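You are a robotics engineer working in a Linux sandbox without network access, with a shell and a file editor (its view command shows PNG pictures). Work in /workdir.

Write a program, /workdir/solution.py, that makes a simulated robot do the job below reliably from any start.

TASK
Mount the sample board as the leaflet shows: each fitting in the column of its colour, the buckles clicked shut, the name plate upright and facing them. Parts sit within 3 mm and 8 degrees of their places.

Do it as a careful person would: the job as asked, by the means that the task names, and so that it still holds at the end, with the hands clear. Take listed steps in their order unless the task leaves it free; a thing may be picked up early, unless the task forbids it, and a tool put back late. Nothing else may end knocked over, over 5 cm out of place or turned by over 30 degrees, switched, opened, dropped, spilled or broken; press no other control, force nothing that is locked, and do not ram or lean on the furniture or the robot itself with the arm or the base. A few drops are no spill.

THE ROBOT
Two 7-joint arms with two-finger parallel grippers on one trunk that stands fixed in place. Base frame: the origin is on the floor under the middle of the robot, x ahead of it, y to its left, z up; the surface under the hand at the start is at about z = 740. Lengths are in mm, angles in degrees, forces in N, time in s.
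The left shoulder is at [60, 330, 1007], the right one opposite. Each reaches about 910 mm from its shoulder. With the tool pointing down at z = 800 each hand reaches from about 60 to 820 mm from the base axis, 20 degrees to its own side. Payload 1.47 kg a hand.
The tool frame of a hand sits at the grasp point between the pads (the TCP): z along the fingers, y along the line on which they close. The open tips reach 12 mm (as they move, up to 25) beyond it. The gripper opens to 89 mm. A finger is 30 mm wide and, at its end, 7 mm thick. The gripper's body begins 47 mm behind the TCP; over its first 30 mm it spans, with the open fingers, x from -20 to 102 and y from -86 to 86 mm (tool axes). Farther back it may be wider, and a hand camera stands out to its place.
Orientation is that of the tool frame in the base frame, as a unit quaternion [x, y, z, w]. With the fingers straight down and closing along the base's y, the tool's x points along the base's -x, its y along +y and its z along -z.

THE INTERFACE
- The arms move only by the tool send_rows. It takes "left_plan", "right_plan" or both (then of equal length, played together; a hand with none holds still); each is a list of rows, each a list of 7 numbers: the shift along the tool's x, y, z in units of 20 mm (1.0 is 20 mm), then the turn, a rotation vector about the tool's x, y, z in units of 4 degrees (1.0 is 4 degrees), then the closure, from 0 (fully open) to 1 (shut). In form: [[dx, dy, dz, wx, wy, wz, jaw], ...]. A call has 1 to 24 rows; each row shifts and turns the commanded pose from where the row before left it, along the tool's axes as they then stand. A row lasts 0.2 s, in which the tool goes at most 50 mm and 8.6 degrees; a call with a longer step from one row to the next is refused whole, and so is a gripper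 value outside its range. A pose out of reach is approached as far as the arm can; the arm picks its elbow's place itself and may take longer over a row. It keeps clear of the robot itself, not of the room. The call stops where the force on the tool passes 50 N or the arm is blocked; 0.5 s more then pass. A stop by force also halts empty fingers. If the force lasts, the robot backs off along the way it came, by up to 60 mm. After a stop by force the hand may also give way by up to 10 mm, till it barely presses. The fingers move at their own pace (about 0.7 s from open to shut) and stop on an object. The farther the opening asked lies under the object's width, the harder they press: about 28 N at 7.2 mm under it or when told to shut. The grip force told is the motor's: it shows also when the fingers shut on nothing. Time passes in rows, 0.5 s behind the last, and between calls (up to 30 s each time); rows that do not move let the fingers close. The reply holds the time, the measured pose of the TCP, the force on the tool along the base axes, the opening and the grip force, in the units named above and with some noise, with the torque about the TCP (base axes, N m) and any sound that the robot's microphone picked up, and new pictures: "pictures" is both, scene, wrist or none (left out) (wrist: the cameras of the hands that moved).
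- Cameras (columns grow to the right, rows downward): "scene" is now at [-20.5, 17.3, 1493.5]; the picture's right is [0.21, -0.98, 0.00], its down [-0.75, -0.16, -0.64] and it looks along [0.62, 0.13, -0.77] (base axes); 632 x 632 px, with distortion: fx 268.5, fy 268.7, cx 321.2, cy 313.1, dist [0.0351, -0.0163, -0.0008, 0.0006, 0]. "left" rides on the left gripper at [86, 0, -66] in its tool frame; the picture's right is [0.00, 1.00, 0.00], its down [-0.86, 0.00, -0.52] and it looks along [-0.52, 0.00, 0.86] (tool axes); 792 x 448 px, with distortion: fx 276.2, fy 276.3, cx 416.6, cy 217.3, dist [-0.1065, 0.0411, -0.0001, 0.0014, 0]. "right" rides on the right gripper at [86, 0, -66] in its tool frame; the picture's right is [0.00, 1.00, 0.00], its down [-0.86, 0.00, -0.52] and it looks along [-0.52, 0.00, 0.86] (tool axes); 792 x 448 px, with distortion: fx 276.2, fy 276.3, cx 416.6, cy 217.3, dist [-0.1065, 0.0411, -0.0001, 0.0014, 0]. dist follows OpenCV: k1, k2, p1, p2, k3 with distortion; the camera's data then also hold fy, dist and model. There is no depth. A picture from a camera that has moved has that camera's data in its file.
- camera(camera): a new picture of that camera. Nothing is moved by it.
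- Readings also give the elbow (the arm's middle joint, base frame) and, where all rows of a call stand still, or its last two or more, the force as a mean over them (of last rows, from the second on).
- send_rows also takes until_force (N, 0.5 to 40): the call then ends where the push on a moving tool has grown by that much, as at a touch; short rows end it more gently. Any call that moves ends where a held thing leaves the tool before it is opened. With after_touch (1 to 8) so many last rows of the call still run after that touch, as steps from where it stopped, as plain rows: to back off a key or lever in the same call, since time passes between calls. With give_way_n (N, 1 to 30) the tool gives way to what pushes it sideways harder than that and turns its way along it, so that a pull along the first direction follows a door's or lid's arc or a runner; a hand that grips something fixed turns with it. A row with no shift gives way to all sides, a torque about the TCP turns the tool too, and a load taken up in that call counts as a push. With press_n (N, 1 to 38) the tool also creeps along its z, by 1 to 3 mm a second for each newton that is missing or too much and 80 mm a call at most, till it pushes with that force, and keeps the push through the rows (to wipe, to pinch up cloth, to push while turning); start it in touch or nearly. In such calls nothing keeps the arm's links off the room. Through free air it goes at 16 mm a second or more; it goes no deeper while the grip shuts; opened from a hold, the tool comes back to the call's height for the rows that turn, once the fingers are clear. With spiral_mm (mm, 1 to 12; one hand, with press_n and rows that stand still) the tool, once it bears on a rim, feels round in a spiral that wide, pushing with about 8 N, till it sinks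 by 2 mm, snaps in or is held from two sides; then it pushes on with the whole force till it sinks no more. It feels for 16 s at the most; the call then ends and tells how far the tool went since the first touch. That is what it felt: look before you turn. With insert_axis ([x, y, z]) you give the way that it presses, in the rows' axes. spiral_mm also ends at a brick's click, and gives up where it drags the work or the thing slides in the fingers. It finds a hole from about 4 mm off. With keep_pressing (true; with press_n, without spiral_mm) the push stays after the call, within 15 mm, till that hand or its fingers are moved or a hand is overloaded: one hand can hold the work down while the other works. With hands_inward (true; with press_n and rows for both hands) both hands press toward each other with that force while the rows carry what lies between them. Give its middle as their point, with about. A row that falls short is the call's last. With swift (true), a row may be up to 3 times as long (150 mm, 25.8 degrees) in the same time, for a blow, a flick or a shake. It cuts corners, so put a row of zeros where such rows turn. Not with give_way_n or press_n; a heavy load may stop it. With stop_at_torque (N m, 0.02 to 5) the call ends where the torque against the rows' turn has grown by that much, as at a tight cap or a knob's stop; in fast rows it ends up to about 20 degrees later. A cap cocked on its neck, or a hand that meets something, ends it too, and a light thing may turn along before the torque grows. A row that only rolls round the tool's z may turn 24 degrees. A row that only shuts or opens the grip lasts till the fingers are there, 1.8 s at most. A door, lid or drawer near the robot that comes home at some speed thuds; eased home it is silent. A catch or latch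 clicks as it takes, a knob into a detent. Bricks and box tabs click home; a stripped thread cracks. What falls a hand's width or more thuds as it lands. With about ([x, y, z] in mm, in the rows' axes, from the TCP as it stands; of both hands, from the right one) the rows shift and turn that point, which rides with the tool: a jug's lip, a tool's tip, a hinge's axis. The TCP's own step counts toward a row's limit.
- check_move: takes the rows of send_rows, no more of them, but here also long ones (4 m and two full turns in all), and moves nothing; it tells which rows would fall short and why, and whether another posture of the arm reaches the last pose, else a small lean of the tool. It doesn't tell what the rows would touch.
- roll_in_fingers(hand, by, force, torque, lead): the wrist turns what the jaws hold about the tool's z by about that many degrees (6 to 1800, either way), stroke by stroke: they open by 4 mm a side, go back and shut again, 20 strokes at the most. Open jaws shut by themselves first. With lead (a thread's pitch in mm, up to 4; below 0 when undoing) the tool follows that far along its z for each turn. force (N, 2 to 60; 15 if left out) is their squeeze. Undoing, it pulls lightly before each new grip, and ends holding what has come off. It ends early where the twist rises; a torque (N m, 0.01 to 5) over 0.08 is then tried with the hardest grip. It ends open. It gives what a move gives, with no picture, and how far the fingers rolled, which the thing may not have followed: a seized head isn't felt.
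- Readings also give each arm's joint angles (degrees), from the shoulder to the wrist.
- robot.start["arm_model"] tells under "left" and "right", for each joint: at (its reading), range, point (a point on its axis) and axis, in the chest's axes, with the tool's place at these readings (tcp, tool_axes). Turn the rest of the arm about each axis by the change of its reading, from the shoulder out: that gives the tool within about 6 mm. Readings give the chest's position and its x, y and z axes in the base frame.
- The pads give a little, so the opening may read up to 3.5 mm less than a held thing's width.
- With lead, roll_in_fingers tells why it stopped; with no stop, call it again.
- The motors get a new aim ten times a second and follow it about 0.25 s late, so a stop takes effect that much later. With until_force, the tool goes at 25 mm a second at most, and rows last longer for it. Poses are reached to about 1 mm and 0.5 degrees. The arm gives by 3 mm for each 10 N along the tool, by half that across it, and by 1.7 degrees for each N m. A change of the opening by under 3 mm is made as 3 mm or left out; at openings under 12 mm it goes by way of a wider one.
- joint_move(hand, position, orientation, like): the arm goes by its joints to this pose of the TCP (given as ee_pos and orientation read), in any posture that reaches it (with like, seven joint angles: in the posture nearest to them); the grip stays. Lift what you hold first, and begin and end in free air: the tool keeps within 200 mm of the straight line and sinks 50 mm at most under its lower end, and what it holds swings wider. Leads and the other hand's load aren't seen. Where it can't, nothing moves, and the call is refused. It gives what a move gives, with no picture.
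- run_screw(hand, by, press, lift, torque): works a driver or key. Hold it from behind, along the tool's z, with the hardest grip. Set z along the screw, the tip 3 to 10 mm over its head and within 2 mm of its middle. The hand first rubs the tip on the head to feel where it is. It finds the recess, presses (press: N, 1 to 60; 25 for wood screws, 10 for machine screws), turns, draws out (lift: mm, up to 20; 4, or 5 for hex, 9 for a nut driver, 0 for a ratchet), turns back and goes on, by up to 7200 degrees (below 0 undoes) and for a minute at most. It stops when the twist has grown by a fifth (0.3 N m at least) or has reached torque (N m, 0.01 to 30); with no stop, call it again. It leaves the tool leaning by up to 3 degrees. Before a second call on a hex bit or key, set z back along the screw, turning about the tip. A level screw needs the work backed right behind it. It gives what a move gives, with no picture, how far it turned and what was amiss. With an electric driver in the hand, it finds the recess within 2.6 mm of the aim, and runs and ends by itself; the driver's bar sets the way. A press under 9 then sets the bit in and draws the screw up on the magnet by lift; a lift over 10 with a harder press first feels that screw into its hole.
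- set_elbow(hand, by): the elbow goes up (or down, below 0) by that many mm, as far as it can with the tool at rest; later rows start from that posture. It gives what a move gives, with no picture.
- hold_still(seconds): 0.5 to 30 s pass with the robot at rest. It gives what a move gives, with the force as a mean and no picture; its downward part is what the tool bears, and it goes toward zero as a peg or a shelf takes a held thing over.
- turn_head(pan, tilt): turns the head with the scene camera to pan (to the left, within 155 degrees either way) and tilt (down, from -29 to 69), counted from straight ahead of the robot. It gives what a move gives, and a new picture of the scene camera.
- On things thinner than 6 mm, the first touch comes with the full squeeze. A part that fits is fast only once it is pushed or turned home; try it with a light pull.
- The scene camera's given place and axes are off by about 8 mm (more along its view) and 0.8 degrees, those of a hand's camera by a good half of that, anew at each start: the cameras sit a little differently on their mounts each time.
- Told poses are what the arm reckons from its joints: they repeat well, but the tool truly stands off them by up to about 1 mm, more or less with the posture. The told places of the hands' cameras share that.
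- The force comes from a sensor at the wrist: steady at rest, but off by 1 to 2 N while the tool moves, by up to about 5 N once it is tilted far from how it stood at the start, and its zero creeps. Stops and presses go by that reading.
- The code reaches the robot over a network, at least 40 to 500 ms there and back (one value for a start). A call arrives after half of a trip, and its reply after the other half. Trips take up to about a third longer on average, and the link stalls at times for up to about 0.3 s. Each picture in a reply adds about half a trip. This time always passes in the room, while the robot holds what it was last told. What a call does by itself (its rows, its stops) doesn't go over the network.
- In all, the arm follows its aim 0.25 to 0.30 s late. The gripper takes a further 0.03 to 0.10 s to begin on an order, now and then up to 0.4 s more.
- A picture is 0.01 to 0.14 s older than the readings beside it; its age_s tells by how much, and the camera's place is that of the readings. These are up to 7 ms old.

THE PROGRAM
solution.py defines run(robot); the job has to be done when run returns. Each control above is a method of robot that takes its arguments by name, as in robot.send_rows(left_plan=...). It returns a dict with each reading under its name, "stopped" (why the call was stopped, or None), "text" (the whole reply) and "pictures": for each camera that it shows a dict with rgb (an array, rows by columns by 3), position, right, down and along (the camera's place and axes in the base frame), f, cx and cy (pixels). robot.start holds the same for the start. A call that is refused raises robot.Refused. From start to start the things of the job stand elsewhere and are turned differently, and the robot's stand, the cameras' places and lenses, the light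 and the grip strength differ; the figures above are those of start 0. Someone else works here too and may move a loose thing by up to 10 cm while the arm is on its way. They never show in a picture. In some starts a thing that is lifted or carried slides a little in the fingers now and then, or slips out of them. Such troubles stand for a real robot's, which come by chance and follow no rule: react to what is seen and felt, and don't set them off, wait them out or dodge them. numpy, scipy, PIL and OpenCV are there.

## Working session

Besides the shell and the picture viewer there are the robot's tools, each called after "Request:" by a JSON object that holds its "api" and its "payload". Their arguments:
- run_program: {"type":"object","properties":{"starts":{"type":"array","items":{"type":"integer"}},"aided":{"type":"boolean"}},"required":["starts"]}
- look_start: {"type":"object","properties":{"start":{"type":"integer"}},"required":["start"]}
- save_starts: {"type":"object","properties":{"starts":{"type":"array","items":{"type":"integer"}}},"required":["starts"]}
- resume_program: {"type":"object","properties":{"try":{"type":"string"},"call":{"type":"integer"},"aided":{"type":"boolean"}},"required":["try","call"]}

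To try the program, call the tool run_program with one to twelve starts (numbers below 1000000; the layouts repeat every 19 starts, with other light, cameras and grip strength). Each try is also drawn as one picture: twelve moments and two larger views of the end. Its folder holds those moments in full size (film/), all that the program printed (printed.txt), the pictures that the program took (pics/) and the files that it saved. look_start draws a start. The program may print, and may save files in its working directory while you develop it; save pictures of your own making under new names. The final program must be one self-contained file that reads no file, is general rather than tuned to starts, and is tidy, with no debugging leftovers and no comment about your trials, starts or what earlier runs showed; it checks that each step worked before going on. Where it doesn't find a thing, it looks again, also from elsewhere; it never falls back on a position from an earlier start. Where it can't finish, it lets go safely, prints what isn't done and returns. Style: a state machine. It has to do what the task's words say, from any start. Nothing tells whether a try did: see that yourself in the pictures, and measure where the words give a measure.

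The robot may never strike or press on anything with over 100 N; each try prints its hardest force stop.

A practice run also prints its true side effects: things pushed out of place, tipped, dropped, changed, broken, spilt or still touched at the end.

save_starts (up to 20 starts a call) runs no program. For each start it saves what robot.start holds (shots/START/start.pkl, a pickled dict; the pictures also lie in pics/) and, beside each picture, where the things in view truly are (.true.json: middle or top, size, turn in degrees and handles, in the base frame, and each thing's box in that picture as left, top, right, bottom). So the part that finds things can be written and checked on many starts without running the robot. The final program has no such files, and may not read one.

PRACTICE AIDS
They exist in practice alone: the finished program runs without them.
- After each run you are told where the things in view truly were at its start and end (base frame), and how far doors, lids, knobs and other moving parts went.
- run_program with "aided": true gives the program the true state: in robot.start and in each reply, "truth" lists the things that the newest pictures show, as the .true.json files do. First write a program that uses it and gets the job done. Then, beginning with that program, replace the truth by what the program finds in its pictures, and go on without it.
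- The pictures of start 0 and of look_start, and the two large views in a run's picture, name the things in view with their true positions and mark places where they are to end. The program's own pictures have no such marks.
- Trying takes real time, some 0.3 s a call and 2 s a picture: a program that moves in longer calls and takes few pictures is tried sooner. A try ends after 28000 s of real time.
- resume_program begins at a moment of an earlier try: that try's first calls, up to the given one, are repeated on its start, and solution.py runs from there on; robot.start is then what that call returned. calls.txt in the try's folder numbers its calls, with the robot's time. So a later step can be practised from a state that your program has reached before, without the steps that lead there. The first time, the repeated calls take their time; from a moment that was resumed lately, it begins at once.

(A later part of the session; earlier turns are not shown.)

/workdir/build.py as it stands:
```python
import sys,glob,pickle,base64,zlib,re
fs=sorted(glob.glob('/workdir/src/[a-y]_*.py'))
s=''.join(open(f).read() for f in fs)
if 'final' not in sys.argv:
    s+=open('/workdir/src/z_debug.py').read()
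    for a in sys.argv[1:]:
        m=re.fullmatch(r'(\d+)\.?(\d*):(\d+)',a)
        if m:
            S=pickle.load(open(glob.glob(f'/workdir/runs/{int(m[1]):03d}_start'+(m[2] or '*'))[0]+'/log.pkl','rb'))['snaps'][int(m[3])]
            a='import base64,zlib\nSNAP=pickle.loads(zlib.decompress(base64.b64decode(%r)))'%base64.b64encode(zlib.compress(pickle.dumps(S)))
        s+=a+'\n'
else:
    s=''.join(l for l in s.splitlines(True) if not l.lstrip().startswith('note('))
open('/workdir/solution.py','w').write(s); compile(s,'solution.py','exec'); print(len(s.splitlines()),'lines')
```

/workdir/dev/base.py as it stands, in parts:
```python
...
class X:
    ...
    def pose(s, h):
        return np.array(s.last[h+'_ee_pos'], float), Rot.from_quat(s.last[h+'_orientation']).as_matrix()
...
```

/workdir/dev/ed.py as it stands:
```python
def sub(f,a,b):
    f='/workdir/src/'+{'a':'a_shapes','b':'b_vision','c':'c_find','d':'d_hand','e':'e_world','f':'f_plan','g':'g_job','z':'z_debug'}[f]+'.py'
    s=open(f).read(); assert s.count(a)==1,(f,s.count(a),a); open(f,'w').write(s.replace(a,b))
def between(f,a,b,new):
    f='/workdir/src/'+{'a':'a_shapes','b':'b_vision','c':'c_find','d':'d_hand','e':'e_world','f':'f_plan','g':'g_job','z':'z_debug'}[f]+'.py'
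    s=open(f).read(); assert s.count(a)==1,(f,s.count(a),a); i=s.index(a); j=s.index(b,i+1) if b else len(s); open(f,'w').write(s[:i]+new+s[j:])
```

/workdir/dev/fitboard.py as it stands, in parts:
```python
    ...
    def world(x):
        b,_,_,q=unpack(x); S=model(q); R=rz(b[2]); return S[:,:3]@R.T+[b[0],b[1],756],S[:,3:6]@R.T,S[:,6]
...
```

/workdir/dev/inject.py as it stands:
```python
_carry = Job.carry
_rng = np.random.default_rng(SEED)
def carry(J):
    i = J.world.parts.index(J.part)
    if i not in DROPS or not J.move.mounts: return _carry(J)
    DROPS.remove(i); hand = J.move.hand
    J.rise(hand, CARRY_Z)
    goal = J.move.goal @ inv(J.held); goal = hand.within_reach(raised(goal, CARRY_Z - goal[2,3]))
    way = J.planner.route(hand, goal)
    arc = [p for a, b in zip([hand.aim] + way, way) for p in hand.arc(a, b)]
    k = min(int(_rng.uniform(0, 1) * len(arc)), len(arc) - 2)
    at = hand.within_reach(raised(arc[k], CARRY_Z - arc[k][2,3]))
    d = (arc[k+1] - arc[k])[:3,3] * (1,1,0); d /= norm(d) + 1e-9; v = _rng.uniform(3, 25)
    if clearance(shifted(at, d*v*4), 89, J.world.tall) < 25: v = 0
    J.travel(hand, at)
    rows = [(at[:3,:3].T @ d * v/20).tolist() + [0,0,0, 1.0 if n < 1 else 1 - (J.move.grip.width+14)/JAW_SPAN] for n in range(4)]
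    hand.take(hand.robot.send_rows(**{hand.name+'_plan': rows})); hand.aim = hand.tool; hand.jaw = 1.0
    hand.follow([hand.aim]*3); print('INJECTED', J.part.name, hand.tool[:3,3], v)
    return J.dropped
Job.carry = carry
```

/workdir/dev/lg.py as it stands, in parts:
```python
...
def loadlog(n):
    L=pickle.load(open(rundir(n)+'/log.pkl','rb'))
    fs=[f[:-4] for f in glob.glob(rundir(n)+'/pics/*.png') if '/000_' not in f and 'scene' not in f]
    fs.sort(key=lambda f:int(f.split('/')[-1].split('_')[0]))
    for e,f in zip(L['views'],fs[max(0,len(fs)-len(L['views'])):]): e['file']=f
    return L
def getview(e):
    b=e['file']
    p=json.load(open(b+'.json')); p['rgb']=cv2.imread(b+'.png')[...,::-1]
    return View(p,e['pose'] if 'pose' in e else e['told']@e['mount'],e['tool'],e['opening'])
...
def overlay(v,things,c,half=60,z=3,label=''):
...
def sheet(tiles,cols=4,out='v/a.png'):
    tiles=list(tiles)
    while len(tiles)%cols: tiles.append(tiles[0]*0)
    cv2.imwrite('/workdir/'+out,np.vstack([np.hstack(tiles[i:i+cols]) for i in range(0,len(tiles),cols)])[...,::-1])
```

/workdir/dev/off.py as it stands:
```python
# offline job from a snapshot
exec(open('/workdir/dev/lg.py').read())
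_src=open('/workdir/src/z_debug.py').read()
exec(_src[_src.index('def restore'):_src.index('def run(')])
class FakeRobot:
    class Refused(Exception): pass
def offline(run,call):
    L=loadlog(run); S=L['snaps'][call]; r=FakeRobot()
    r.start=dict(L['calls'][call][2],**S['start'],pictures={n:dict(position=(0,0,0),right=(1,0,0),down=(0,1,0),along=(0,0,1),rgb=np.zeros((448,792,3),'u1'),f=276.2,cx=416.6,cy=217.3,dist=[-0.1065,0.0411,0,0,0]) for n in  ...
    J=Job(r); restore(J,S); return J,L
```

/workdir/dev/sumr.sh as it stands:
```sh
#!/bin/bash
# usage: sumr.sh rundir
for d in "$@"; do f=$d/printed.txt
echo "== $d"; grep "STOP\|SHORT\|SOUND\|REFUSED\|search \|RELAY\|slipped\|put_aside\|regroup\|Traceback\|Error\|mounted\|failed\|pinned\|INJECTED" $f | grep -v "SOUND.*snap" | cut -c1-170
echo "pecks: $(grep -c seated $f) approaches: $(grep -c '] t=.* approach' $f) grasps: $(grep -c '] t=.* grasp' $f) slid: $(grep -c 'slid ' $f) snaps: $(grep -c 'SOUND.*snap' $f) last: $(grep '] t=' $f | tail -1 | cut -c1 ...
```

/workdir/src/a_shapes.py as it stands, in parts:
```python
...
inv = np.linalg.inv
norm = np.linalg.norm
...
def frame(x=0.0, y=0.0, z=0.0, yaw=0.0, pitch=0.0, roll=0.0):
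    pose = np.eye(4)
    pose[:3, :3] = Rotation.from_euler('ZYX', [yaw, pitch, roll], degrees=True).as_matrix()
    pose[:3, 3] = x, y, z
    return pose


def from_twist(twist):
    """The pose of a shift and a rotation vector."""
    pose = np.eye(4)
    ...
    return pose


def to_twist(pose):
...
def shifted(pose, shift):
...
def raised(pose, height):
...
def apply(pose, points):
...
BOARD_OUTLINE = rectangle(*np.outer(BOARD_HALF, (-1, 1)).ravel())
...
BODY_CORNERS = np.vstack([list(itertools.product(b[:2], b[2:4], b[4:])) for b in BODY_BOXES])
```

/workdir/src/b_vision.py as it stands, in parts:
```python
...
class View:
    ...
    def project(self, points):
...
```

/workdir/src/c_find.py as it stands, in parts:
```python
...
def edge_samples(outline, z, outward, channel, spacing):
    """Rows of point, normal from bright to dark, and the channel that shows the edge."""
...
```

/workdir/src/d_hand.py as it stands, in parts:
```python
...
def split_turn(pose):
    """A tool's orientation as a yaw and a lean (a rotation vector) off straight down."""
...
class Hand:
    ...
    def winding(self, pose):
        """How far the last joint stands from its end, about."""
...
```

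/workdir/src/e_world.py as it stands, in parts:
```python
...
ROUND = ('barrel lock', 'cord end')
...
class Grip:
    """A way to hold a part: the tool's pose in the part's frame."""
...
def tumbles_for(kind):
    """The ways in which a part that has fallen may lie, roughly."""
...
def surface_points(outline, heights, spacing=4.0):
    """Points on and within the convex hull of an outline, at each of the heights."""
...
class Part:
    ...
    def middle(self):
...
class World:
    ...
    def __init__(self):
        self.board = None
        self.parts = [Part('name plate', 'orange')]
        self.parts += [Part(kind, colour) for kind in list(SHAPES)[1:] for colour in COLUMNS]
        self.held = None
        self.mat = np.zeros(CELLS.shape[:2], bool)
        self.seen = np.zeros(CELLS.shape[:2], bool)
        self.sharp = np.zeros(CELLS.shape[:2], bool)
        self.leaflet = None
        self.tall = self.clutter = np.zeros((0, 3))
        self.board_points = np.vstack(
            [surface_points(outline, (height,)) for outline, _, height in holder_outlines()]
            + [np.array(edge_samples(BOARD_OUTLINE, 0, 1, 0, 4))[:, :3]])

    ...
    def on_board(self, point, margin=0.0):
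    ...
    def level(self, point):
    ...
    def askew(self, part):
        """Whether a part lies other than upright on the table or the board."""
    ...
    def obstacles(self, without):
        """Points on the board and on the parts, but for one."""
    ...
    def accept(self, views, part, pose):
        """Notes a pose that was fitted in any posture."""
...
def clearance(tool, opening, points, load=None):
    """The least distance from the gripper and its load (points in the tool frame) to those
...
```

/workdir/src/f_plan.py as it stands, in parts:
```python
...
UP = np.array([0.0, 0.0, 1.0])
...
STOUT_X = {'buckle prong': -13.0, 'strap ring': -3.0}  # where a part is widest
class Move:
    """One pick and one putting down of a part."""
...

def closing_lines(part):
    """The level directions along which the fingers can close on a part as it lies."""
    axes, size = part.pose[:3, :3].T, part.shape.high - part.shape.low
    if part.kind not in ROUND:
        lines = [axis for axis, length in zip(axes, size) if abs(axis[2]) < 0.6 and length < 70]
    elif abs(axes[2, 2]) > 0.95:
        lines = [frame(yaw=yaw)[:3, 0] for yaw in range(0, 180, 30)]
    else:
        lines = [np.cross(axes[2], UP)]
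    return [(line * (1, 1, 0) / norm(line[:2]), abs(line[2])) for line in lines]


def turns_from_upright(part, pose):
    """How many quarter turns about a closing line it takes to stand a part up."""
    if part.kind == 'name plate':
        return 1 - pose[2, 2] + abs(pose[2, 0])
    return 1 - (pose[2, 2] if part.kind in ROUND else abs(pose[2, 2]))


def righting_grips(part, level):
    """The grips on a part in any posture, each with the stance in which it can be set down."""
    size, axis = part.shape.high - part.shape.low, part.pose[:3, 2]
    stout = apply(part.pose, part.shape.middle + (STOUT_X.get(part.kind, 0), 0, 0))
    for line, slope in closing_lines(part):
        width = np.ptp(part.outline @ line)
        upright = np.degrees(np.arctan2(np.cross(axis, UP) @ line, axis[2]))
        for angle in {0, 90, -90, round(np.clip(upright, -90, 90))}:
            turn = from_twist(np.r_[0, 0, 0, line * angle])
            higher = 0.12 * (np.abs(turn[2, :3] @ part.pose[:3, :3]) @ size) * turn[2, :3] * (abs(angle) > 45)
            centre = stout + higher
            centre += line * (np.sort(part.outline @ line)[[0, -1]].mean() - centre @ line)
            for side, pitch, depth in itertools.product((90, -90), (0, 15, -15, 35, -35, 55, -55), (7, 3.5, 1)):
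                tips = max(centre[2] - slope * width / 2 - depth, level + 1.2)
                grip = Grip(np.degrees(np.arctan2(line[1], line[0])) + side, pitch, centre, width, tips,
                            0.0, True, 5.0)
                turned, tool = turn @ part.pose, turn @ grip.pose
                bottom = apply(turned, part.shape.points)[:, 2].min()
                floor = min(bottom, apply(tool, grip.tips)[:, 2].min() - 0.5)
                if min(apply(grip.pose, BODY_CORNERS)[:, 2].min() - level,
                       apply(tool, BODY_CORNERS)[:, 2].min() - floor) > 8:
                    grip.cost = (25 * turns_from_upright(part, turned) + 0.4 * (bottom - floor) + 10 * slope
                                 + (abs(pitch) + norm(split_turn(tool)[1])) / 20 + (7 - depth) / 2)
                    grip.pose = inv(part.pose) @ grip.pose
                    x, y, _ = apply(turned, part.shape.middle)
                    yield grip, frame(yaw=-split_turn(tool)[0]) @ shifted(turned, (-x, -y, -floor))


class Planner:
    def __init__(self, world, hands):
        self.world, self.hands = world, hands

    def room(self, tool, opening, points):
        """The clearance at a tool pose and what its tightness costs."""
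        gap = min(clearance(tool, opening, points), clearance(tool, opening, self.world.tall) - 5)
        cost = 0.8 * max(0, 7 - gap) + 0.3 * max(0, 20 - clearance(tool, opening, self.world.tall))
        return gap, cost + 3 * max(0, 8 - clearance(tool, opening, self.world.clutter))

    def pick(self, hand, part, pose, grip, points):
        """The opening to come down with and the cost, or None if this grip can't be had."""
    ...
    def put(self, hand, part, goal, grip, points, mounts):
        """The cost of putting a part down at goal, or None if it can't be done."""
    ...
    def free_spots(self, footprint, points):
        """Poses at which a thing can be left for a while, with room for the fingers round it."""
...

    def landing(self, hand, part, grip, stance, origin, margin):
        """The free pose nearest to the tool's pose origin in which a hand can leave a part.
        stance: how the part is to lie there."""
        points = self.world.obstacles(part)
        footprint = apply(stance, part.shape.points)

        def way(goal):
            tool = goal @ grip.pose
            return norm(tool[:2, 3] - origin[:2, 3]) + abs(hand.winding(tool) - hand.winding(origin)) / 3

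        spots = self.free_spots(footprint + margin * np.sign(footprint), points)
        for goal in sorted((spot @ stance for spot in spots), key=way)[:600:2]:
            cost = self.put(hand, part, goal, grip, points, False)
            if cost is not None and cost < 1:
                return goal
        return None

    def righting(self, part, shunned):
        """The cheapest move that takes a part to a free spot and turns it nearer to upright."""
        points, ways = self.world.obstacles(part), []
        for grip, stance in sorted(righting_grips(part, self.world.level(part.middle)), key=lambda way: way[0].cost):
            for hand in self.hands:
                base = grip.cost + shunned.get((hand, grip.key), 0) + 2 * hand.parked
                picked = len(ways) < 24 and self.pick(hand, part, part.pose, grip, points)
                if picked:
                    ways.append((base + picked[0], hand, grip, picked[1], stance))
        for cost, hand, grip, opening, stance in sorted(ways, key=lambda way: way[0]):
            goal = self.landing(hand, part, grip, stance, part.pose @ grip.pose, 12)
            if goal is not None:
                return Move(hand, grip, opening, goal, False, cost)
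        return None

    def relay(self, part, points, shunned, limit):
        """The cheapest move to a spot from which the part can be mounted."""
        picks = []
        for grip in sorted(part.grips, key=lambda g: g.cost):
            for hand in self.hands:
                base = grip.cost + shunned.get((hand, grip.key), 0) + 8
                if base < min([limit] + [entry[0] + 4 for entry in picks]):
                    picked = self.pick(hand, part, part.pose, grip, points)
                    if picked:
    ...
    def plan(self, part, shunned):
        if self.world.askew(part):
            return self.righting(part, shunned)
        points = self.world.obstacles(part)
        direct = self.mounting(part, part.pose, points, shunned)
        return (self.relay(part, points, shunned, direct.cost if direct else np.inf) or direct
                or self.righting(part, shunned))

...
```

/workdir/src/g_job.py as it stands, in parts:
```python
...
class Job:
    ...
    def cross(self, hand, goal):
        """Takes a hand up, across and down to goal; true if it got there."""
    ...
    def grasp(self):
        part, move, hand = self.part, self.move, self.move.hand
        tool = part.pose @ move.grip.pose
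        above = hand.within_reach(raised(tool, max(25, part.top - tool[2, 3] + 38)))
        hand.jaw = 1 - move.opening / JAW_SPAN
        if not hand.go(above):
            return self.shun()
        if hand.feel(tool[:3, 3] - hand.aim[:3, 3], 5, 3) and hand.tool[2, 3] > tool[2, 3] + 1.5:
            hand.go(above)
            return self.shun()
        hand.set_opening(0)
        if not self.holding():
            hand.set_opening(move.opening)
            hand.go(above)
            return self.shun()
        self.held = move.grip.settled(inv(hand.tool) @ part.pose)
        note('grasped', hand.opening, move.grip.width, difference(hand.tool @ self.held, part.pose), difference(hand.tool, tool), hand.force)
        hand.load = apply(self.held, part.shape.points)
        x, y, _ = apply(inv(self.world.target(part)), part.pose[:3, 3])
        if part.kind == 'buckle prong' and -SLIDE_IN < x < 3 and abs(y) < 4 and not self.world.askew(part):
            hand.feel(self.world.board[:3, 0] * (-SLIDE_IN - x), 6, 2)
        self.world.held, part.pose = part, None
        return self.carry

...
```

View /workdir/v/a.png

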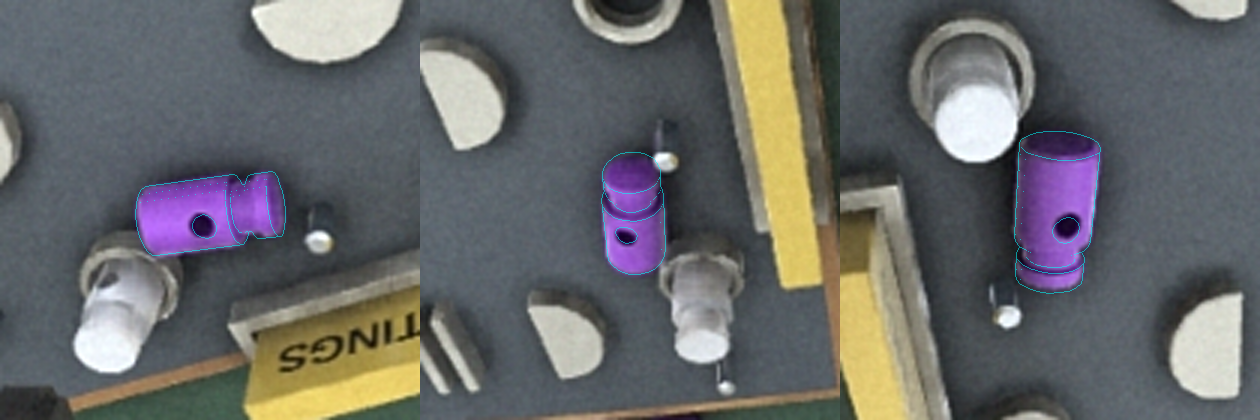

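```bash
cd /workdir && cat > /tmp/e.py <<'E'
exec(open('dev/ed.py').read())
between('f','def closing_lines(part):','def turns_from_upright','''def closing_lines(part, pose):
    """The level directions along which the fingers can close on a part in this pose."""
    axes, size = pose[:3, :3].T, part.shape.high - part.shape.low
    if part.kind not in ROUND:
        lines = [axis for axis, length in zip(axes, size) if abs(axis[2]) < 0.6 and length < 70]
    elif abs(axes[2, 2]) > 0.95:
        lines = [frame(yaw=yaw)[:3, 0] for yaw in range(0, 180, 30)]
    else:
        lines = [np.cross(axes[2], UP)]
    return [(line * (1, 1, 0) / norm(line[:2]), abs(line[2])) for line in lines]


''')
between('f','def righting_grips(part, level):','class Planner','''def righting_grips(part, pose, level):
    """The grips on a part in any posture, each with the stance in which it can be set down."""
    size, axis = part.shape.high - part.shape.low, pose[:3, 2]
    outline = apply(pose, part.shape.points)
    stout = apply(pose, part.shape.middle + (STOUT_X.get(part.kind, 0), 0, 0))
    for line, slope in closing_lines(part, pose):
        width = np.ptp(outline @ line)
        upright = np.degrees(np.arctan2(np.cross(axis, UP) @ line, axis[2]))
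        for angle in {0, 90, -90, round(np.clip(upright, -90, 90))}:
            turn = from_twist(np.r_[0, 0, 0, line * angle])
            higher = 0.12 * (np.abs(turn[2, :3] @ pose[:3, :3]) @ size) * turn[2, :3] * (abs(angle) > 45)
            centre = stout + higher
            centre += line * (np.sort(outline @ line)[[0, -1]].mean() - centre @ line)
            for side, pitch, depth in itertools.product((90, -90), (0, 15, -15, 35, -35, 55, -55), (7, 3.5, 1)):
                tips = max(centre[2] - slope * width / 2 - depth, level + 1.2)
                grip = Grip(np.degrees(np.arctan2(line[1], line[0])) + side, pitch, centre, width, tips,
                            0.0, True, 5.0)
                turned, tool = turn @ pose, turn @ grip.pose
                bottom = apply(turned, part.shape.points)[:, 2].min()
                floor = min(bottom, apply(tool, grip.tips)[:, 2].min() - 0.5)
                if min(apply(grip.pose, BODY_CORNERS)[:, 2].min() - level,
                       apply(tool, BODY_CORNERS)[:, 2].min() - floor) > 8:
                    grip.cost = (25 * turns_from_upright(part, turned) + 0.4 * (bottom - floor) + 10 * slope
                                 + (abs(pitch) + norm(split_turn(tool)[1])) / 20 + (7 - depth) / 2)
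                    grip.pose = inv(pose) @ grip.pose
                    x, y, _ = apply(turned, part.shape.middle)
                    yield grip, frame(yaw=-split_turn(tool)[0]) @ shifted(turned, (-x, -y, -floor))


def onward_grips(part, stance):
    """The best of the grips that turn a part from a stance nearer to upright."""
    left = turns_from_upright(part, stance)
    grips = [grip for grip, after in righting_grips(part, stance, 0)
             if turns_from_upright(part, after) < left - 0.4]
    return list({grip.key: grip for grip in sorted(grips, key=lambda grip: -grip.cost)}.values())[::-1][:6]


''')
sub('f','''        gap = min(clearance(tool, opening, points), clearance(tool, opening, self.world.tall) - 5)
        cost = 0.8 * max(0, 7 - gap) + 0.3 * max(0, 20 - clearance(tool, opening, self.world.tall))
''','''        heights = (0,) if tool[2, 2] < -0.999 else (0, 4, 8, 13, 20)
        to_tall = clearance(tool, opening, self.world.tall)
        gap = min(to_tall - 5, *(clearance(raised(tool, height), opening, points) for height in heights))
        cost = 0.8 * max(0, 7 - gap) + 0.3 * max(0, 20 - to_tall)
''')
between('f','    def landing(self','    def relay(self','''    def landing(self, hand, part, grip, stance, origin, margin):
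        """The free pose nearest to the tool's pose origin in which a hand can leave a part, and from
        which it can be turned further. stance: how the part is to lie there."""
        points = self.world.obstacles(part)
        footprint = apply(stance, part.shape.points)
        fall = footprint[:, 2].min()
        onward = onward_grips(part, raised(stance, -fall))

        def way(goal):
            tool = goal @ grip.pose
            return norm(tool[:2, 3] - origin[:2, 3]) + abs(hand.winding(tool) - hand.winding(origin)) / 3

        def leads_on(goal):
            picks = (self.pick(other, part, raised(goal, -fall), next_grip, points)
                     for next_grip in onward for other in self.hands)
            return not onward or any(pick and pick[0] < 1 for pick in picks)

        goals = sorted((spot @ stance for spot in self.free_spots(footprint + margin * np.sign(footprint), points)),
                       key=way)
        for goal in goals[:100:2] + goals[100:2000:19]:
            cost = self.put(hand, part, goal, grip, points, False)
            if cost is not None and cost < 1 and leads_on(goal):
                return goal
        return None

    def righting(self, part, shunned):
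        """The cheapest move that takes a part to a free spot and turns it nearer to upright."""
        points, ways = self.world.obstacles(part), []
        grips = righting_grips(part, part.pose, self.world.level(part.middle))
        for grip, stance in sorted(grips, key=lambda way: way[0].cost):
            for hand in self.hands:
                base = grip.cost + shunned.get((hand, grip.key), 0) + 2 * hand.parked
                picked = len(ways) < 24 and self.pick(hand, part, part.pose, grip, points)
                if picked:
                    ways.append((base + picked[0], hand, grip, picked[1], stance))
        for cost, hand, grip, opening, stance in sorted(ways, key=lambda way: way[0]):
            goal = self.landing(hand, part, grip, stance, part.pose @ grip.pose, 12)
            if goal is not None:
                return Move(hand, grip, opening, goal, False, cost)
        return None

''')
E
python /tmp/e.py; cat > /tmp/t.py <<'E'
exec(open('dev/off.py').read())
L=loadlog('16'); print(list(L['snaps']))
for c in (74,93,153,172,229,287):
    J,L=offline('16',c); w=J.world; p=next(p for p in w.parts if not p.mounted)
    for k in range(4):
        t=time.time(); m=J.planner.plan(p,{})
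        if m is None: print(c,p.name,'NONE'); break
        print(c,p.name,m.hand.name,round(m.cost,1),m.grip.key,m.mounts,to_twist(m.goal),round(turns_from_upright(p,m.goal),2),round(time.time()-t,1))
        if m.mounts: break
        g=m.goal; g=raised(g,w.level(apply(g,p.shape.middle))-apply(g,p.shape.points)[:,2].min()); w.accept([],p,g)
E
python /tmp/t.py
```

```text
[54, 57, 67, 74, 85, 93, 107, 115, 136, 146, 153, 164, 172, 185, 194, 211, 222, 229, 234, 242, 246, 254, 258, 266, 277, 287, 300, 310, 323, 333, 346, 356, 369, 379, 392, 402, 415, 425, 438, 448]
74 name plate left 29.6 (7, -15) False [579.91 -79.   790.01  90.     0.34   0.17] 1.0 0.8
74 name plate left 4.5 (6, 55) False [ 610.    -95.    740.      0.      0.   -179.45] 0.0 0.5
74 name plate left 2.0 (6, 0) True [557.93 121.38 756.     0.     0.     0.44] 0.0 0.0
93 name plate right 6.6 (6, -55) False [ 580.   -124.91  740.29    0.33    0.      0.79] 0.0 0.4
93 name plate left 1.3 (18, 0) True [557.93 121.38 756.     0.     0.     0.44] 0.0 0.0
153 white barrel lock right 34.4 (15, 35) False [ 580.    -79.88  748.05 -124.     -8.19  123.63] 1.0 1.1
153 white barrel lock right 7.1 (0, -35) False [595.   -95.05 746.47  -0.16   0.14  83.33] 0.0 0.8
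153 white barrel lock right 0.9 (12, 0) True [ 530.5    48.17  756.     -0.     -0.   -179.56] 0.0 0.0
172 white barrel lock right 7.1 (0, -35) False [595.   -95.12 746.46  -0.37   0.38  91.39] 0.0 0.8
172 white barrel lock right 0.8 (12, 0) True [ 530.5    48.17  756.     -0.     -0.   -179.56] 0.0 0.0
229 purple barrel lock right 29.2 (5, -15) False [370.12  70.   763.93 -73.23  60.47  62.35] 0.98 1.2
229 purple barrel lock left 6.5 (6, 55) False [370.   115.06 756.03   0.19  -0.16  79.98] 0.0 0.7
229 purple barrel lock right 1.0 (12, 0) True [ 529.76  143.17  756.     -0.     -0.   -179.56] 0.0 0.0
287 purple barrel lock left 24.6 (0, 0) False [610.12 265.   747.94 -72.07  63.14  64.75] 0.98 0.7
287 purple barrel lock left 4.5 (6, 55) False [610.   309.98 740.01  -0.05   0.04  83.33] 0.0 0.7
287 purple barrel lock left 0.8 (0, 0) True [529.76 143.17 756.     0.     0.     0.44] 0.0 0.0
```

```bash
cd /workdir && python build.py "13.6:95" "SEED=3; DROPS=[2,4,5,7,10,13,16]" "$(cat dev/inject.py)"
```

```text
2482 lines
```

Request:
{"api": "resume_program", "payload": {"try": "013_start6", "call": 95, "aided": true}}

```text
start 6: the program ran to its end; ended at 746 s after 316 calls; force stops 0; side effects: none; picture: runs/017_start6/film.png
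truly, at the start (base frame, mm): orange buckle housing middle [502.0, 479.0, 746.0], turned -87.0 degrees; orange strap slider middle [503.0, 307.0, 744.0], turned 22.0 degrees; orange strap ring middle [288.0, 600.0, 744.0], turned -122.0 degrees; orange barrel lock middle [288.0, -68.0, 755.0], turned -169.0 degrees; orange cord end middle [626.0, 24.0, 749.0], turned 55.0 degrees; purple buckle housing middle [487.0, -74.0, 746.0], turned -94.0 degrees; purple strap slider middle [655.0, 422.0, 744.0], turned -158.0 degrees; purple strap ring middle [416.0, 579.0, 744.0], turned -155.0 degrees; purple barrel lock middle [522.0, -142.0, 755.0], turned 97.0 degrees; purple cord end middle [255.0, 18.0, 749.0], turned -52.0 degrees; white buckle housing middle [312.0, 414.0, 746.0], turned -140.0 degrees; white strap slider middle [302.0, -250.0, 744.0], turned 107.0 degrees; white strap ring middle [492.0, 371.0, 744.0], turned -124.0 degrees; white barrel lock middle [362.0, -245.0, 755.0], turned -25.0 degrees; white cord end middle [450.0, 434.0, 749.0], turned 92.0 degrees; name plate middle [445.0, -170.0, 756.0], turned 80.0 degrees
truly, at the end (base frame, mm): orange buckle housing middle [502.0, 479.0, 746.0], turned -87.0 degrees; orange strap slider middle [503.0, 307.0, 744.0], turned 22.0 degrees; orange strap ring middle [288.0, 600.0, 744.0], turned -122.0 degrees; orange barrel lock middle [530.0, 237.0, 771.0], turned 90.0 degrees; orange cord end middle [626.0, 24.0, 749.0], turned 55.0 degrees; purple buckle housing middle [487.0, -74.0, 746.0], turned -94.0 degrees; purple strap slider middle [655.0, 422.0, 744.0], turned -158.0 degrees; purple barrel lock middle [530.0, 143.0, 771.0], turned 91.0 degrees; purple cord end middle [296.0, 16.0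, 749.0], turned -55.0 degrees; white buckle housing middle [312.0, 414.0, 746.0], turned -140.0 degrees; white strap slider middle [302.0, -250.0, 744.0], turned 107.0 degrees; white strap ring middle [492.0, 371.0, 744.0], turned -124.0 degrees; white barrel lock middle [530.0, 48.0, 771.0], turned 90.0 degrees; white cord end middle [530.0, 3.0, 765.0], turned 11.0 degrees; name plate middle [558.0, 120.0, 773.0], turned -90.0 degrees; orange buckle prong middle [538.0, -280.0, 746.0], turned -81.0 degrees
363] t=668 cpu=1.0 approach purple cord end right J=[55, 6, 3, 130, -8, 52, -29]
    plan mounts cost 21.22 gripyaw 270 pitch -10 open 27.7 facing 0.0 [296.22  16.49 740.     0.     0.     2.81]
[363-366] t=672 cpu=0.0 grasp purple cord end right J=[55, 12, 3, 132, -9, 45, -28]
    track purple cord end [ 0.06 -0.01  0.    0.    0.    0.  ] 0.955 1.0
[366-371] t=686 cpu=1.0 approach purple cord end left J=[42, -3, 11, 143, 1, 41, 145]
    plan mounts cost 21.39 gripyaw 270 pitch 0 open 27.7 facing 0.0 [296.28  16.48 740.     0.     0.     2.81]
[371-374] t=691 cpu=0.0 grasp purple cord end left J=[41, 4, 12, 145, -1, 32, 147]
    track purple cord end [-0.01  0.22  0.    0.    0.    0.  ] 0.961 1.0
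[374-378] t=696 cpu=0.9 approach purple cord end left J=[42, 2, 14, 135, -7, 52, 153]
    plan mounts cost 20.132 gripyaw 270 pitch 10 open 27.7 facing 0.0 [296.27  16.7  740.     0.     0.     2.81]
[378-381] t=700 cpu=0.0 grasp purple cord end left J=[42, 9, 13, 137, -11, 44, 156]
    track purple cord end [0.1  0.17 0.   0.   0.   0.  ] 0.943 0.995
[381-385] t=706 cpu=0.9 approach purple cord end left J=[48, -7, 3, 150, 12, 30, 134]
    plan mounts cost 21.025 gripyaw 270 pitch -10 open 27.7 facing 0.0 [296.37  16.87 740.     0.     0.     2.81]
[385-388] t=710 cpu=0.0 grasp purple cord end left J=[48, 1, 4, 151, 16, 20, 130]
    track purple cord end [-0.04 -0.34  0.    0.    0.    0.  ] 0.936 0.929
[388-392] t=718 cpu=1.0 approach purple cord end left J=[50, 2, 5, 135, -7, 52, -27]
    plan mounts cost 21.27 gripyaw 90 pitch -10 open 27.7 facing 0.0 [296.33  16.53 740.     0.     0.     2.81]
[392-395] t=722 cpu=0.0 grasp purple cord end left J=[55, 8, 0, 137, -8, 44, -26]
    track purple cord end [ 0.05 -0.11  0.    0.    0.    0.  ] 0.96 0.978
[395-399] t=728 cpu=1.3 approach purple cord end left J=[53, -7, -2, 150, 12, 30, -46]
    plan mounts cost 24.991 gripyaw 90 pitch 10 open 27.7 facing 0.0 [296.37  16.42 740.     0.     0.     2.81]
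[399-402] t=732 cpu=0.0 grasp purple cord end left J=[54, 1, -1, 152, 17, 20, -50]
    track purple cord end [-0.1  -0.08  0.    0.    0.    0.  ] 0.95 0.989
[402-406] t=738 cpu=1.3 approach purple cord end left J=[51, -3, 2, 142, 0, 41, -34]
    plan mounts cost 25.107 gripyaw 90 pitch 0 open 27.7 facing 0.0 [296.27  16.34 740.     0.     0.     2.81]
[406-409] t=742 cpu=0.0 grasp purple cord end left J=[51, 4, 2, 144, 0, 32, -34]
[409-411] t=746 cpu=0.0 finish purple cord end left J=[-13, -43, -2, 156, -2, 68, -159]
```

```bash
cd /workdir && dev/sumr.sh runs/017_start6; grep -n "INJECTED purple cord" -A 30 runs/017_start6/printed.txt | cut -c1-200
```

```text
== runs/017_start6
INJECTED purple barrel lock [542.78 -85.93 844.68] 8.209831145114194
The purple barrel lock slipped out of the fingers.
    pinned purple barrel lock [ 539.34 -106.56  748.  ] 0.909 412.499 [ 533.91 -106.64  739.32   -1.73   -0.24    5.2 ]
[106-113] t=216 cpu=2.4 search purple barrel lock right J=[25, 25, 0, 102, 0, 53, 25]
INJECTED white cord end [540.    28.6  844.59] 15.807564793416091
The white cord end slipped out of the fingers.
    pinned white cord end [638.67 102.07 748.  ] 0.983 300.01 [629.46 100.28 748.88  -6.41 100.55   4.61]
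[160-167] t=310 cpu=2.8 search white cord end left J=[30, 23, -1, 105, 0, 52, 109]
    plan RELAY [610.01 180.67 749.43] cost 29.647 gripyaw 0 pitch 0 open 27.799 facing 0.0 [629.46 100.28 748.88  -6.41 100.55   4.61]
    pinned white cord end [609.17 190.91 748.  ] 0.987 235.85 [609.05 181.18 749.07 -80.97  69.92  57.04]
[178-188] t=352 cpu=2.5 search white cord end left J=[13, 28, -2, 97, 1, 55, 51]
    plan RELAY [610.   263.27 745.73] cost 10.154 gripyaw 90 pitch 55 open 23.619 facing 0.0 [609.05 181.18 749.07 -80.97  69.92  57.04]
    pinned white cord end [611.17 263.42 748.  ] 0.982 208.936 [609.99 262.87 739.71   0.87   0.39  -3.6 ]
[203-213] t=398 cpu=2.7 search white cord end left J=[6, 27, -1, 98, 1, 54, 25]
INJECTED purple cord end [329.1   15.4  845.09] 12.528792685202424
The purple cord end slipped out of the fingers.
    pinned purple cord end [296.2  16.6 748. ] 0.85 176.18 [295.64  16.62 739.9    0.59   1.21   2.8 ]
[243-250] t=459 cpu=2.3 search purple cord end left J=[43, 4, 6, 132, -1, 45, 9]
pecks: 3 approaches: 30 grasps: 30 slid: 0 snaps: 0 last: [409-411] t=746 cpu=0.0 finish purple co
83:INJECTED purple cord end [329.1   15.4  845.09] 12.528792685202424
84-[239-243] t=448 cpu=0.0 carry purple cord end left J=[48, 1, 2, 138, 0, 41, -158]
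85-The purple cord end slipped out of the fingers.
86-[243-243] t=448 cpu=0.0 dropped purple cord end left J=[48, 1, 2, 138, 0, 41, -158]
87-    pinned purple cord end [296.2  16.6 748. ] 0.85 176.18 [295.64  16.62 739.9    0.59   1.21   2.8 ]
88-[243-250] t=459 cpu=2.3 search purple cord end left J=[43, 4, 6, 132, -1, 45, 9]
89-    track purple cord end [ 0.43 -0.02  0.    0.    0.    0.  ] 0.946 0.989
90-[250-253] t=465 cpu=0.3 approach purple cord end left J=[44, -4, 9, 143, 1, 40, -35]
91-    plan mounts cost 7.632 gripyaw 90 pitch 0 open 27.7 facing 0.0 [296.28  16.51 740.     0.     0.     2.81]
92-[253-256] t=470 cpu=0.0 grasp purple cord end left J=[43, 4, 10, 145, -2, 31, -33]
93-    track purple cord end [0.08 0.15 0.   0.   0.   0.  ] 0.943 1.0
94-[256-261] t=480 cpu=0.4 approach purple cord end right J=[48, 1, 7, 138, 0, 41, -37]
95-    plan mounts cost 7.891 gripyaw 270 pitch 0 open 27.7 facing 0.0 [296.36  16.65 740.     0.     0.     2.81]
96-[261-264] t=484 cpu=0.0 grasp purple cord end right J=[54, 8, 2, 139, 0, 33, -37]
97-    track purple cord end [-0.25  0.09  0.    0.    0.    0.  ] 0.937 0.986
98-[264-268] t=492 cpu=0.3 approach purple cord end right J=[53, 1, 3, 138, 0, 41, 143]
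99-    plan mounts cost 8.363 gripyaw 90 pitch 0 open 27.7 facing 0.0 [296.11  16.74 740.     0.     0.     2.81]
100-[268-271] t=496 cpu=0.0 grasp purple cord end right J=[52, 8, 4, 140, -1, 32, 144]
101-    track purple cord end [ 0.14 -0.19  0.    0.    0.    0.  ] 0.958 1.0
102-[271-276] t=514 cpu=0.4 approach purple cord end left J=[46, -3, 7, 143, 0, 40, 145]
103-    plan mounts cost 9.47 gripyaw 270 pitch 0 open 27.7 facing 0.0 [296.24  16.55 740.     0.     0.     2.81]
104-[276-279] t=518 cpu=0.0 grasp purple cord end left J=[45, 4, 8, 145, -1, 31, 147]
105-    track purple cord end [-0.15  0.02  0.    0.    0.    0.  ] 0.95 0.967
106-[279-283] t=526 cpu=0.3 approach purple cord end left J=[48, -3, 5, 143, 0, 40, -34]
107-    plan mounts cost 13.654 gripyaw 90 pitch 0 open 27.7 facing 0.0 [296.09  16.58 740.     0.     0.     2.81]
108-[283-286] t=530 cpu=0.0 grasp purple cord end left J=[47, 4, 6, 145, -1, 31, -33]
109-    track purple cord end [ 0.27 -0.27  0.    0.    0.    0.  ] 0.949 0.986
110-[286-291] t=541 cpu=0.4 approach purple cord end right J=[49, 2, 7, 137, 0, 41, -37]
111-    plan mounts cost 14.04 gripyaw 270 pitch 0 open 27.7 facing 0.0 [296.36  16.31 740.     0.     0.     2.81]
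112-[291-294] t=545 cpu=0.0 grasp purple cord end right J=[54, 8, 1, 139, 0, 33, -37]
113-    track purple cord end [-0.45  0.33  0.    0.    0.    0.  ] 0.94 0.982
```

```bash
cd /workdir && cat > /tmp/t.py <<'E'
exec(open('dev/off.py').read())
J,L=offline('17',250); w=J.world; p=w.parts[5]
for n in list(range(253,257))+list(range(261,265))+list(range(268,272)):
    k,kw,r=L['calls'][n]; h='left' if 'left_plan' in kw or kw.get('hand')=='left' else 'right'; print(n,k,h,(r['stopped'] or '')[:60],r[h+'_ee_pos'],r[h+'_contact_force'],r[h+'_width'],len(kw.get(h+'_plan',[])))
print([(q.name,q.pose[:3,3].round()) for q in w.parts if q.pose is not None and norm(q.middle-p.middle)<120])
es=[e for e in L['views'] if 240<e['call']<262]
sheet([overlay(getview(e),[(p.shape,p.pose)],getview(e).project(p.middle),100,2) for e in es],3)
E
python /tmp/t.py
```

```text
253 send_rows left  [295.9, 17.0, 844.9] [1.0, 0.5, -0.2] 60.0 1
254 send_rows left  [296.3, 16.8, 796.4] [0.7, 0.4, 0.3] 28.1 2
255 send_rows left stopped in row 9 (left hand): the force on the tool changed  [296.8, 16.2, 780.7] [0.5, 0.2, 0.4] 28.1 11
256 send_rows left  [296.3, 17.0, 797.0] [0.5, 0.2, 0.3] 28.1 1
261 send_rows right  [295.5, 16.0, 844.5] [0.1, 0.5, 0.1] 59.7 1
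262 send_rows right  [295.6, 16.0, 796.9] [0.6, 0.4, 0.1] 27.5 2
263 send_rows right stopped in row 8 (right hand): the force on the tool changed [295.9, 16.3, 780.9] [-0.4, 0.4, 1.1] 27.5 11
264 send_rows right  [295.8, 15.9, 796.3] [0.0, 0.7, 0.1] 27.5 1
268 send_rows right  [296.0, 16.2, 844.7] [0.0, 0.7, 0.0] 59.7 1
269 send_rows right  [295.9, 16.2, 796.7] [0.3, 0.6, -0.1] 27.5 2
270 send_rows right stopped in row 8 (right hand): the force on the tool changed [295.6, 15.9, 780.8] [-0.5, 0.7, 1.2] 27.5 11
271 send_rows right  [295.6, 16.1, 796.4] [0.0, 0.4, 0.0] 27.5 1
[('purple cord end', array([296.,  17., 740.]))]
```

View /workdir/v/a.png

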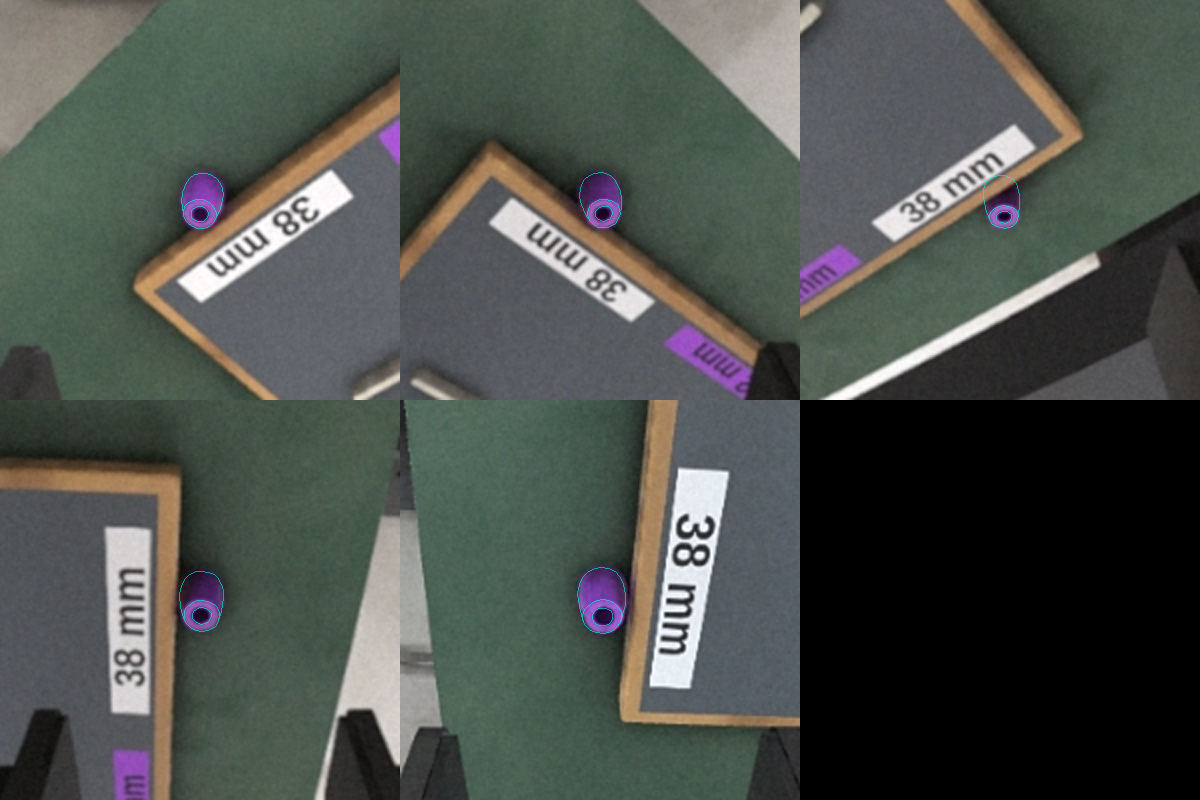

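```bash
cd /workdir && cat > /tmp/e.py <<'E'
exec(open('dev/ed.py').read())
sub('e','''            + [np.array(edge_samples(BOARD_OUTLINE, 0, 1, 0, 4))[:, :3]])''','''            + [surface_points(BOARD_OUTLINE, (0,))])''')
sub('f','''        lines = [np.cross(axes[2], UP)]
''','''        lines = [np.cross(axes[2], UP)] + [axes[2]] * (abs(axes[2, 2]) < 0.3)
''')
sub('f','''            for side, pitch, depth in itertools.product((90, -90), (0, 15, -15, 35, -35, 55, -55), (7, 3.5, 1)):
                tips = max(centre[2] - slope * width / 2 - depth, level + 1.2)
                grip = Grip(np.degrees(np.arctan2(line[1], line[0])) + side, pitch, centre, width, tips,
                            0.0, True, 5.0)
''','''            ways = [(pitch, 0) for pitch in (0, 15, -15, 35, -35, 55, -55)] + [(0, 10), (0, -10)] * (angle == 0)
            for side, (pitch, aside), depth in itertools.product((90, -90), ways, (7, 3.5, 1)):
                tips = max(centre[2] - slope * width / 2 - depth, level + 1.2)
                grip = Grip(np.degrees(np.arctan2(line[1], line[0])) + side, pitch,
                            centre + aside * np.cross(line, UP), width, tips, 0.0, True, 5.0)
''')
sub('f','''                                 + (abs(pitch) + norm(split_turn(tool)[1])) / 20 + (7 - depth) / 2)
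''','''                                 + (abs(pitch) + norm(split_turn(tool)[1])) / 20 + (7 - depth + abs(aside)) / 2)
''')
sub('f','''        if self.world.askew(part):
            return self.righting(part, shunned)
        points''','''        if self.world.askew(part) or sum(shunned.values()) > 20:
            return self.righting(part, shunned)
        points''')
sub('g','''        self.world.held, part.pose = part, None
''','''        self.world.held, part.pose, self.shunned = part, None, {}
''')
E
python /tmp/e.py; sed -i 's/\[axes\[2\]\] \* (abs(axes\[2, 2\]) < 0.3)/[axes[2]] * bool(abs(axes[2, 2]) < 0.3)/; s/\[(0, 10), (0, -10)\] \* (angle == 0)/[(0, 10), (0, -10)] * (not angle)/' src/f_plan.py
cat > dev/chain.py <<'E'
# offline: random tumbled poses -> number of moves till mounted
exec(open('/workdir/dev/off.py').read())
def chain(J,p,verbose=False):
    w=J.world; out=[]
    for k in range(6):
        t=time.time(); m=J.planner.plan(p,{})
        if m is None: out.append('NONE'); return out
        out.append(f"{m.hand.name[0]}{m.cost:.0f}/{m.grip.pitch}/{time.time()-t:.1f}s")
        if m.mounts: return out
        g=m.goal; g=raised(g,w.level(apply(g,p.shape.middle))-apply(g,p.shape.points)[:,2].min()); w.accept([],p,g)
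    return out+['LOOP']
if __name__=='__main__':
    J,L=offline('17',250); w=J.world
    p=w.parts[5]; print(chain(J,p))
    rng=np.random.default_rng(int(sys.argv[1]))
    for i in range(40):
        J,L=offline('17',250); w=J.world
        p=w.parts[rng.choice([0,1,2,4,5,7,10,13,16])]; p.mounted=False
        T=tumbles_for(p.kind); T=[t for t in T if abs(abs(t[2,2])-0.707)>0.1]; t=frame(yaw=rng.uniform(0,360))@T[rng.integers(len(T))]
        mode=rng.integers(3)
        for _ in range(1000):
            if mode==0: xy=rng.uniform((260,-400),(640,500))
            elif mode==1: xy=apply(w.board,(*rng.uniform(-110,110,2),0))[:2]
            else: xy=apply(w.board,(*rng.uniform(-190,190,2),0))[:2]
            g=shifted(t,np.r_[xy,0]-apply(t,p.shape.middle)*(1,1,0)); pts=apply(g,p.shape.points)
            on=w.on_board(pts)
            if on.any()!=on.all(): continue
            g=raised(g,w.level(pts[0])-pts[:,2].min()); pts=apply(g,p.shape.points)
            hull=surface_points(pts[:,:2],(0,))[:,:2]
            ob=np.vstack([w.obstacles(p),w.tall[w.tall[:,2]<780]]); ob=ob[ob[:,2]>pts[:,2].min()+2]; ob=ob[norm(ob[:,:2]-xy,axis=1)<100]
            d=norm(ob[:,None,:2]-hull,axis=-1).min() if len(ob) else 99
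            if d<2 or apply(inv(w.leaflet),pts)[:,0].max()>0 or pts[:,0].min()<245: continue
            if mode==2 and (d>4 or on.any()): continue
            break
        w.accept([],p,g); print(i,mode,p.name,p.middle.round(),p.pose[2,:3].round(1),round(d),chain(J,p),flush=True)
E
python dev/chain.py 1
```

```text
['l6/0/12.6s', 'l4/0/0.1s']
0 0 purple cord end [ 620. -119.  748.] [-1.  0.  0.] 51 ['l7/55/0.9s', 'l4/0/0.1s']
1 2 white barrel lock [467. 300. 748.] [-1.  0.  0.] 3 ['l13/-35/1.6s', 'l1/0/0.0s']
2 2 white buckle housing [293.  67. 763.] [1. 0. 0.] 2 ['l9/55/0.6s', 'l1/0/0.0s']
3 1 white strap slider [385.  69. 779.] [-0.  1.  0.] 21 ['l10/55/0.6s', 'l1/0/0.0s']
4 2 white strap slider [439. 284. 763.] [0. 1. 0.] 3 ['l11/55/0.7s', 'l2/0/0.0s']
5 2 white strap slider [585. 248. 763.] [-0.  1.  0.] 4 ['l11/55/0.7s', 'l2/0/0.0s']
6 2 white strap slider [275. -10. 752.] [-1.  0.  0.] 3 ['l26/0/0.8s', 'l10/55/0.7s', 'l1/0/0.0s']
7 2 white strap slider [348. 298. 744.] [0. 0. 1.] 2 ['l12/0/1.9s', 'l2/0/0.0s']
8 0 purple cord end [533. 294. 748.] [-1. -0.  0.] 2 ['l15/55/2.1s', 'l4/0/0.0s']
9 2 white cord end [296. 301. 748.] [-1.  0.  0.] 2 ['l32/0/1.3s', 'l10/-35/0.8s', 'l0/0/0.1s']
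10 2 white buckle housing [536. -52. 763.] [1. 0. 0.] 2 ['l9/55/0.6s', 'l1/0/0.0s']
11 0 white buckle prong [442. 429. 766.] [-1.  0.  0.] 26 ['l9/55/0.5s', 'l0/0/0.0s']
12 1 white barrel lock [341. 144. 764.] [-1.  0.  0.] 48 ['r6/55/0.7s', 'l1/0/0.0s']
13 0 white buckle prong [614. 157. 766.] [-1.  0.  0.] 22 ['l11/55/0.5s', 'l0/0/0.0s']
14 1 white buckle prong [399. 144. 782.] [1. 0. 0.] 3 ['l10/55/0.7s', 'l2/0/0.0s']
15 1 white cord end [497.  74. 764.] [-1.  0.  0.] 20 ['l7/55/1.0s', 'l0/0/0.2s']
16 2 white barrel lock [620.  45. 748.] [-1.  0.  0.] 4 ['l29/15/1.0s', 'r7/55/0.8s', 'l1/0/0.0s']
17 1 white cord end [434.  55. 764.] [-1.  0.  0.] 3 ['l11/55/1.6s', 'l0/0/0.2s']
18 1 white buckle prong [362. 108. 782.] [-1.  0.  0.] 24 ['l9/55/0.5s', 'l0/0/0.0s']
19 2 white buckle prong [364. -56. 766.] [1. 0. 0.] 3 ['l26/0/1.0s', 'l9/55/0.6s', 'l1/0/0.0s']
20 0 name plate [593. 287. 790.] [0. 1. 0.] 19 ['l25/0/0.7s', 'l5/-55/0.4s', 'l5/0/0.0s']
21 2 white cord end [580.   5. 750.] [-0.  0. -1.] 4 ['l56/0/6.8s', 'l32/55/1.2s', 'r9/55/0.8s', 'l0/0/0.2s']
22 2 purple barrel lock [337. 301. 748.] [-1. -0.  0.] 2 ['l33/0/1.2s', 'l5/55/0.8s', 'l1/0/0.0s']
23 0 white barrel lock [ 608. -257.  748.] [-1. -0.  0.] 31 ['r9/-35/0.7s', 'r1/0/0.0s']
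24 2 white cord end [294. 238. 748.] [-1.  0.  0.] 2 ['NONE']
25 1 white strap slider [349. 104. 760.] [0. 0. 1.] 35 ['l1/0/0.0s']
26 1 white cord end [344. 175. 764.] [-1.  0.  0.] 57 ['l7/55/1.2s', 'l0/0/0.1s']
27 0 purple cord end [340.  52. 764.] [-1. -0.  0.] 59 ['l7/55/1.2s', 'l4/0/0.0s']
28 2 white buckle prong [396. -42. 764.] [0. 1. 0.] 4 ['l9/55/0.5s', 'l0/0/0.0s']
29 2 white buckle prong [278. 149. 764.] [0. 1. 0.] 3 ['l9/55/0.5s', 'l2/0/0.0s']
30 2 white strap ring [426. 286. 764.] [0. 1. 0.] 3 ['l10/55/0.6s', 'l1/0/0.0s']
31 0 white buckle prong [ 305. -348.  746.] [0. 0. 1.] 39 ['r1/0/0.0s']
32 1 white strap slider [381. 132. 760.] [0. 0. 1.] 6 ['l2/0/0.0s']
33 2 purple cord end [584.  -4. 748.] [-1.  0.  0.] 4 ['NONE']
34 1 white buckle prong [383. 171. 762.] [0. 0. 1.] 11 ['l3/0/0.0s']
35 2 white buckle housing [285. 113. 764.] [0. 1. 0.] 4 ['l9/55/0.5s', 'l1/0/0.0s']
36 2 white buckle housing [559. 289. 763.] [-1.  0.  0.] 2 ['l9/55/0.6s', 'l1/0/0.0s']
37 0 white cord end [632. 132. 750.] [-0.  0. -1.] 37 ['l39/-35/2.7s', 'l10/-35/1.0s', 'l0/0/0.1s']
38 1 white buckle housing [330. 153. 779.] [1. 0. 0.] 67 ['r11/55/0.5s', 'l1/0/0.0s']
39 2 white strap slider [510. 285. 763.] [0. 1. 0.] 4 ['l10/55/0.7s', 'l2/0/0.0s']
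```

```bash
cd /workdir && python build.py "17:250" "SEED=4; DROPS=[7,10,13,16]" "$(cat dev/inject.py)"
```

```text
2483 lines
```

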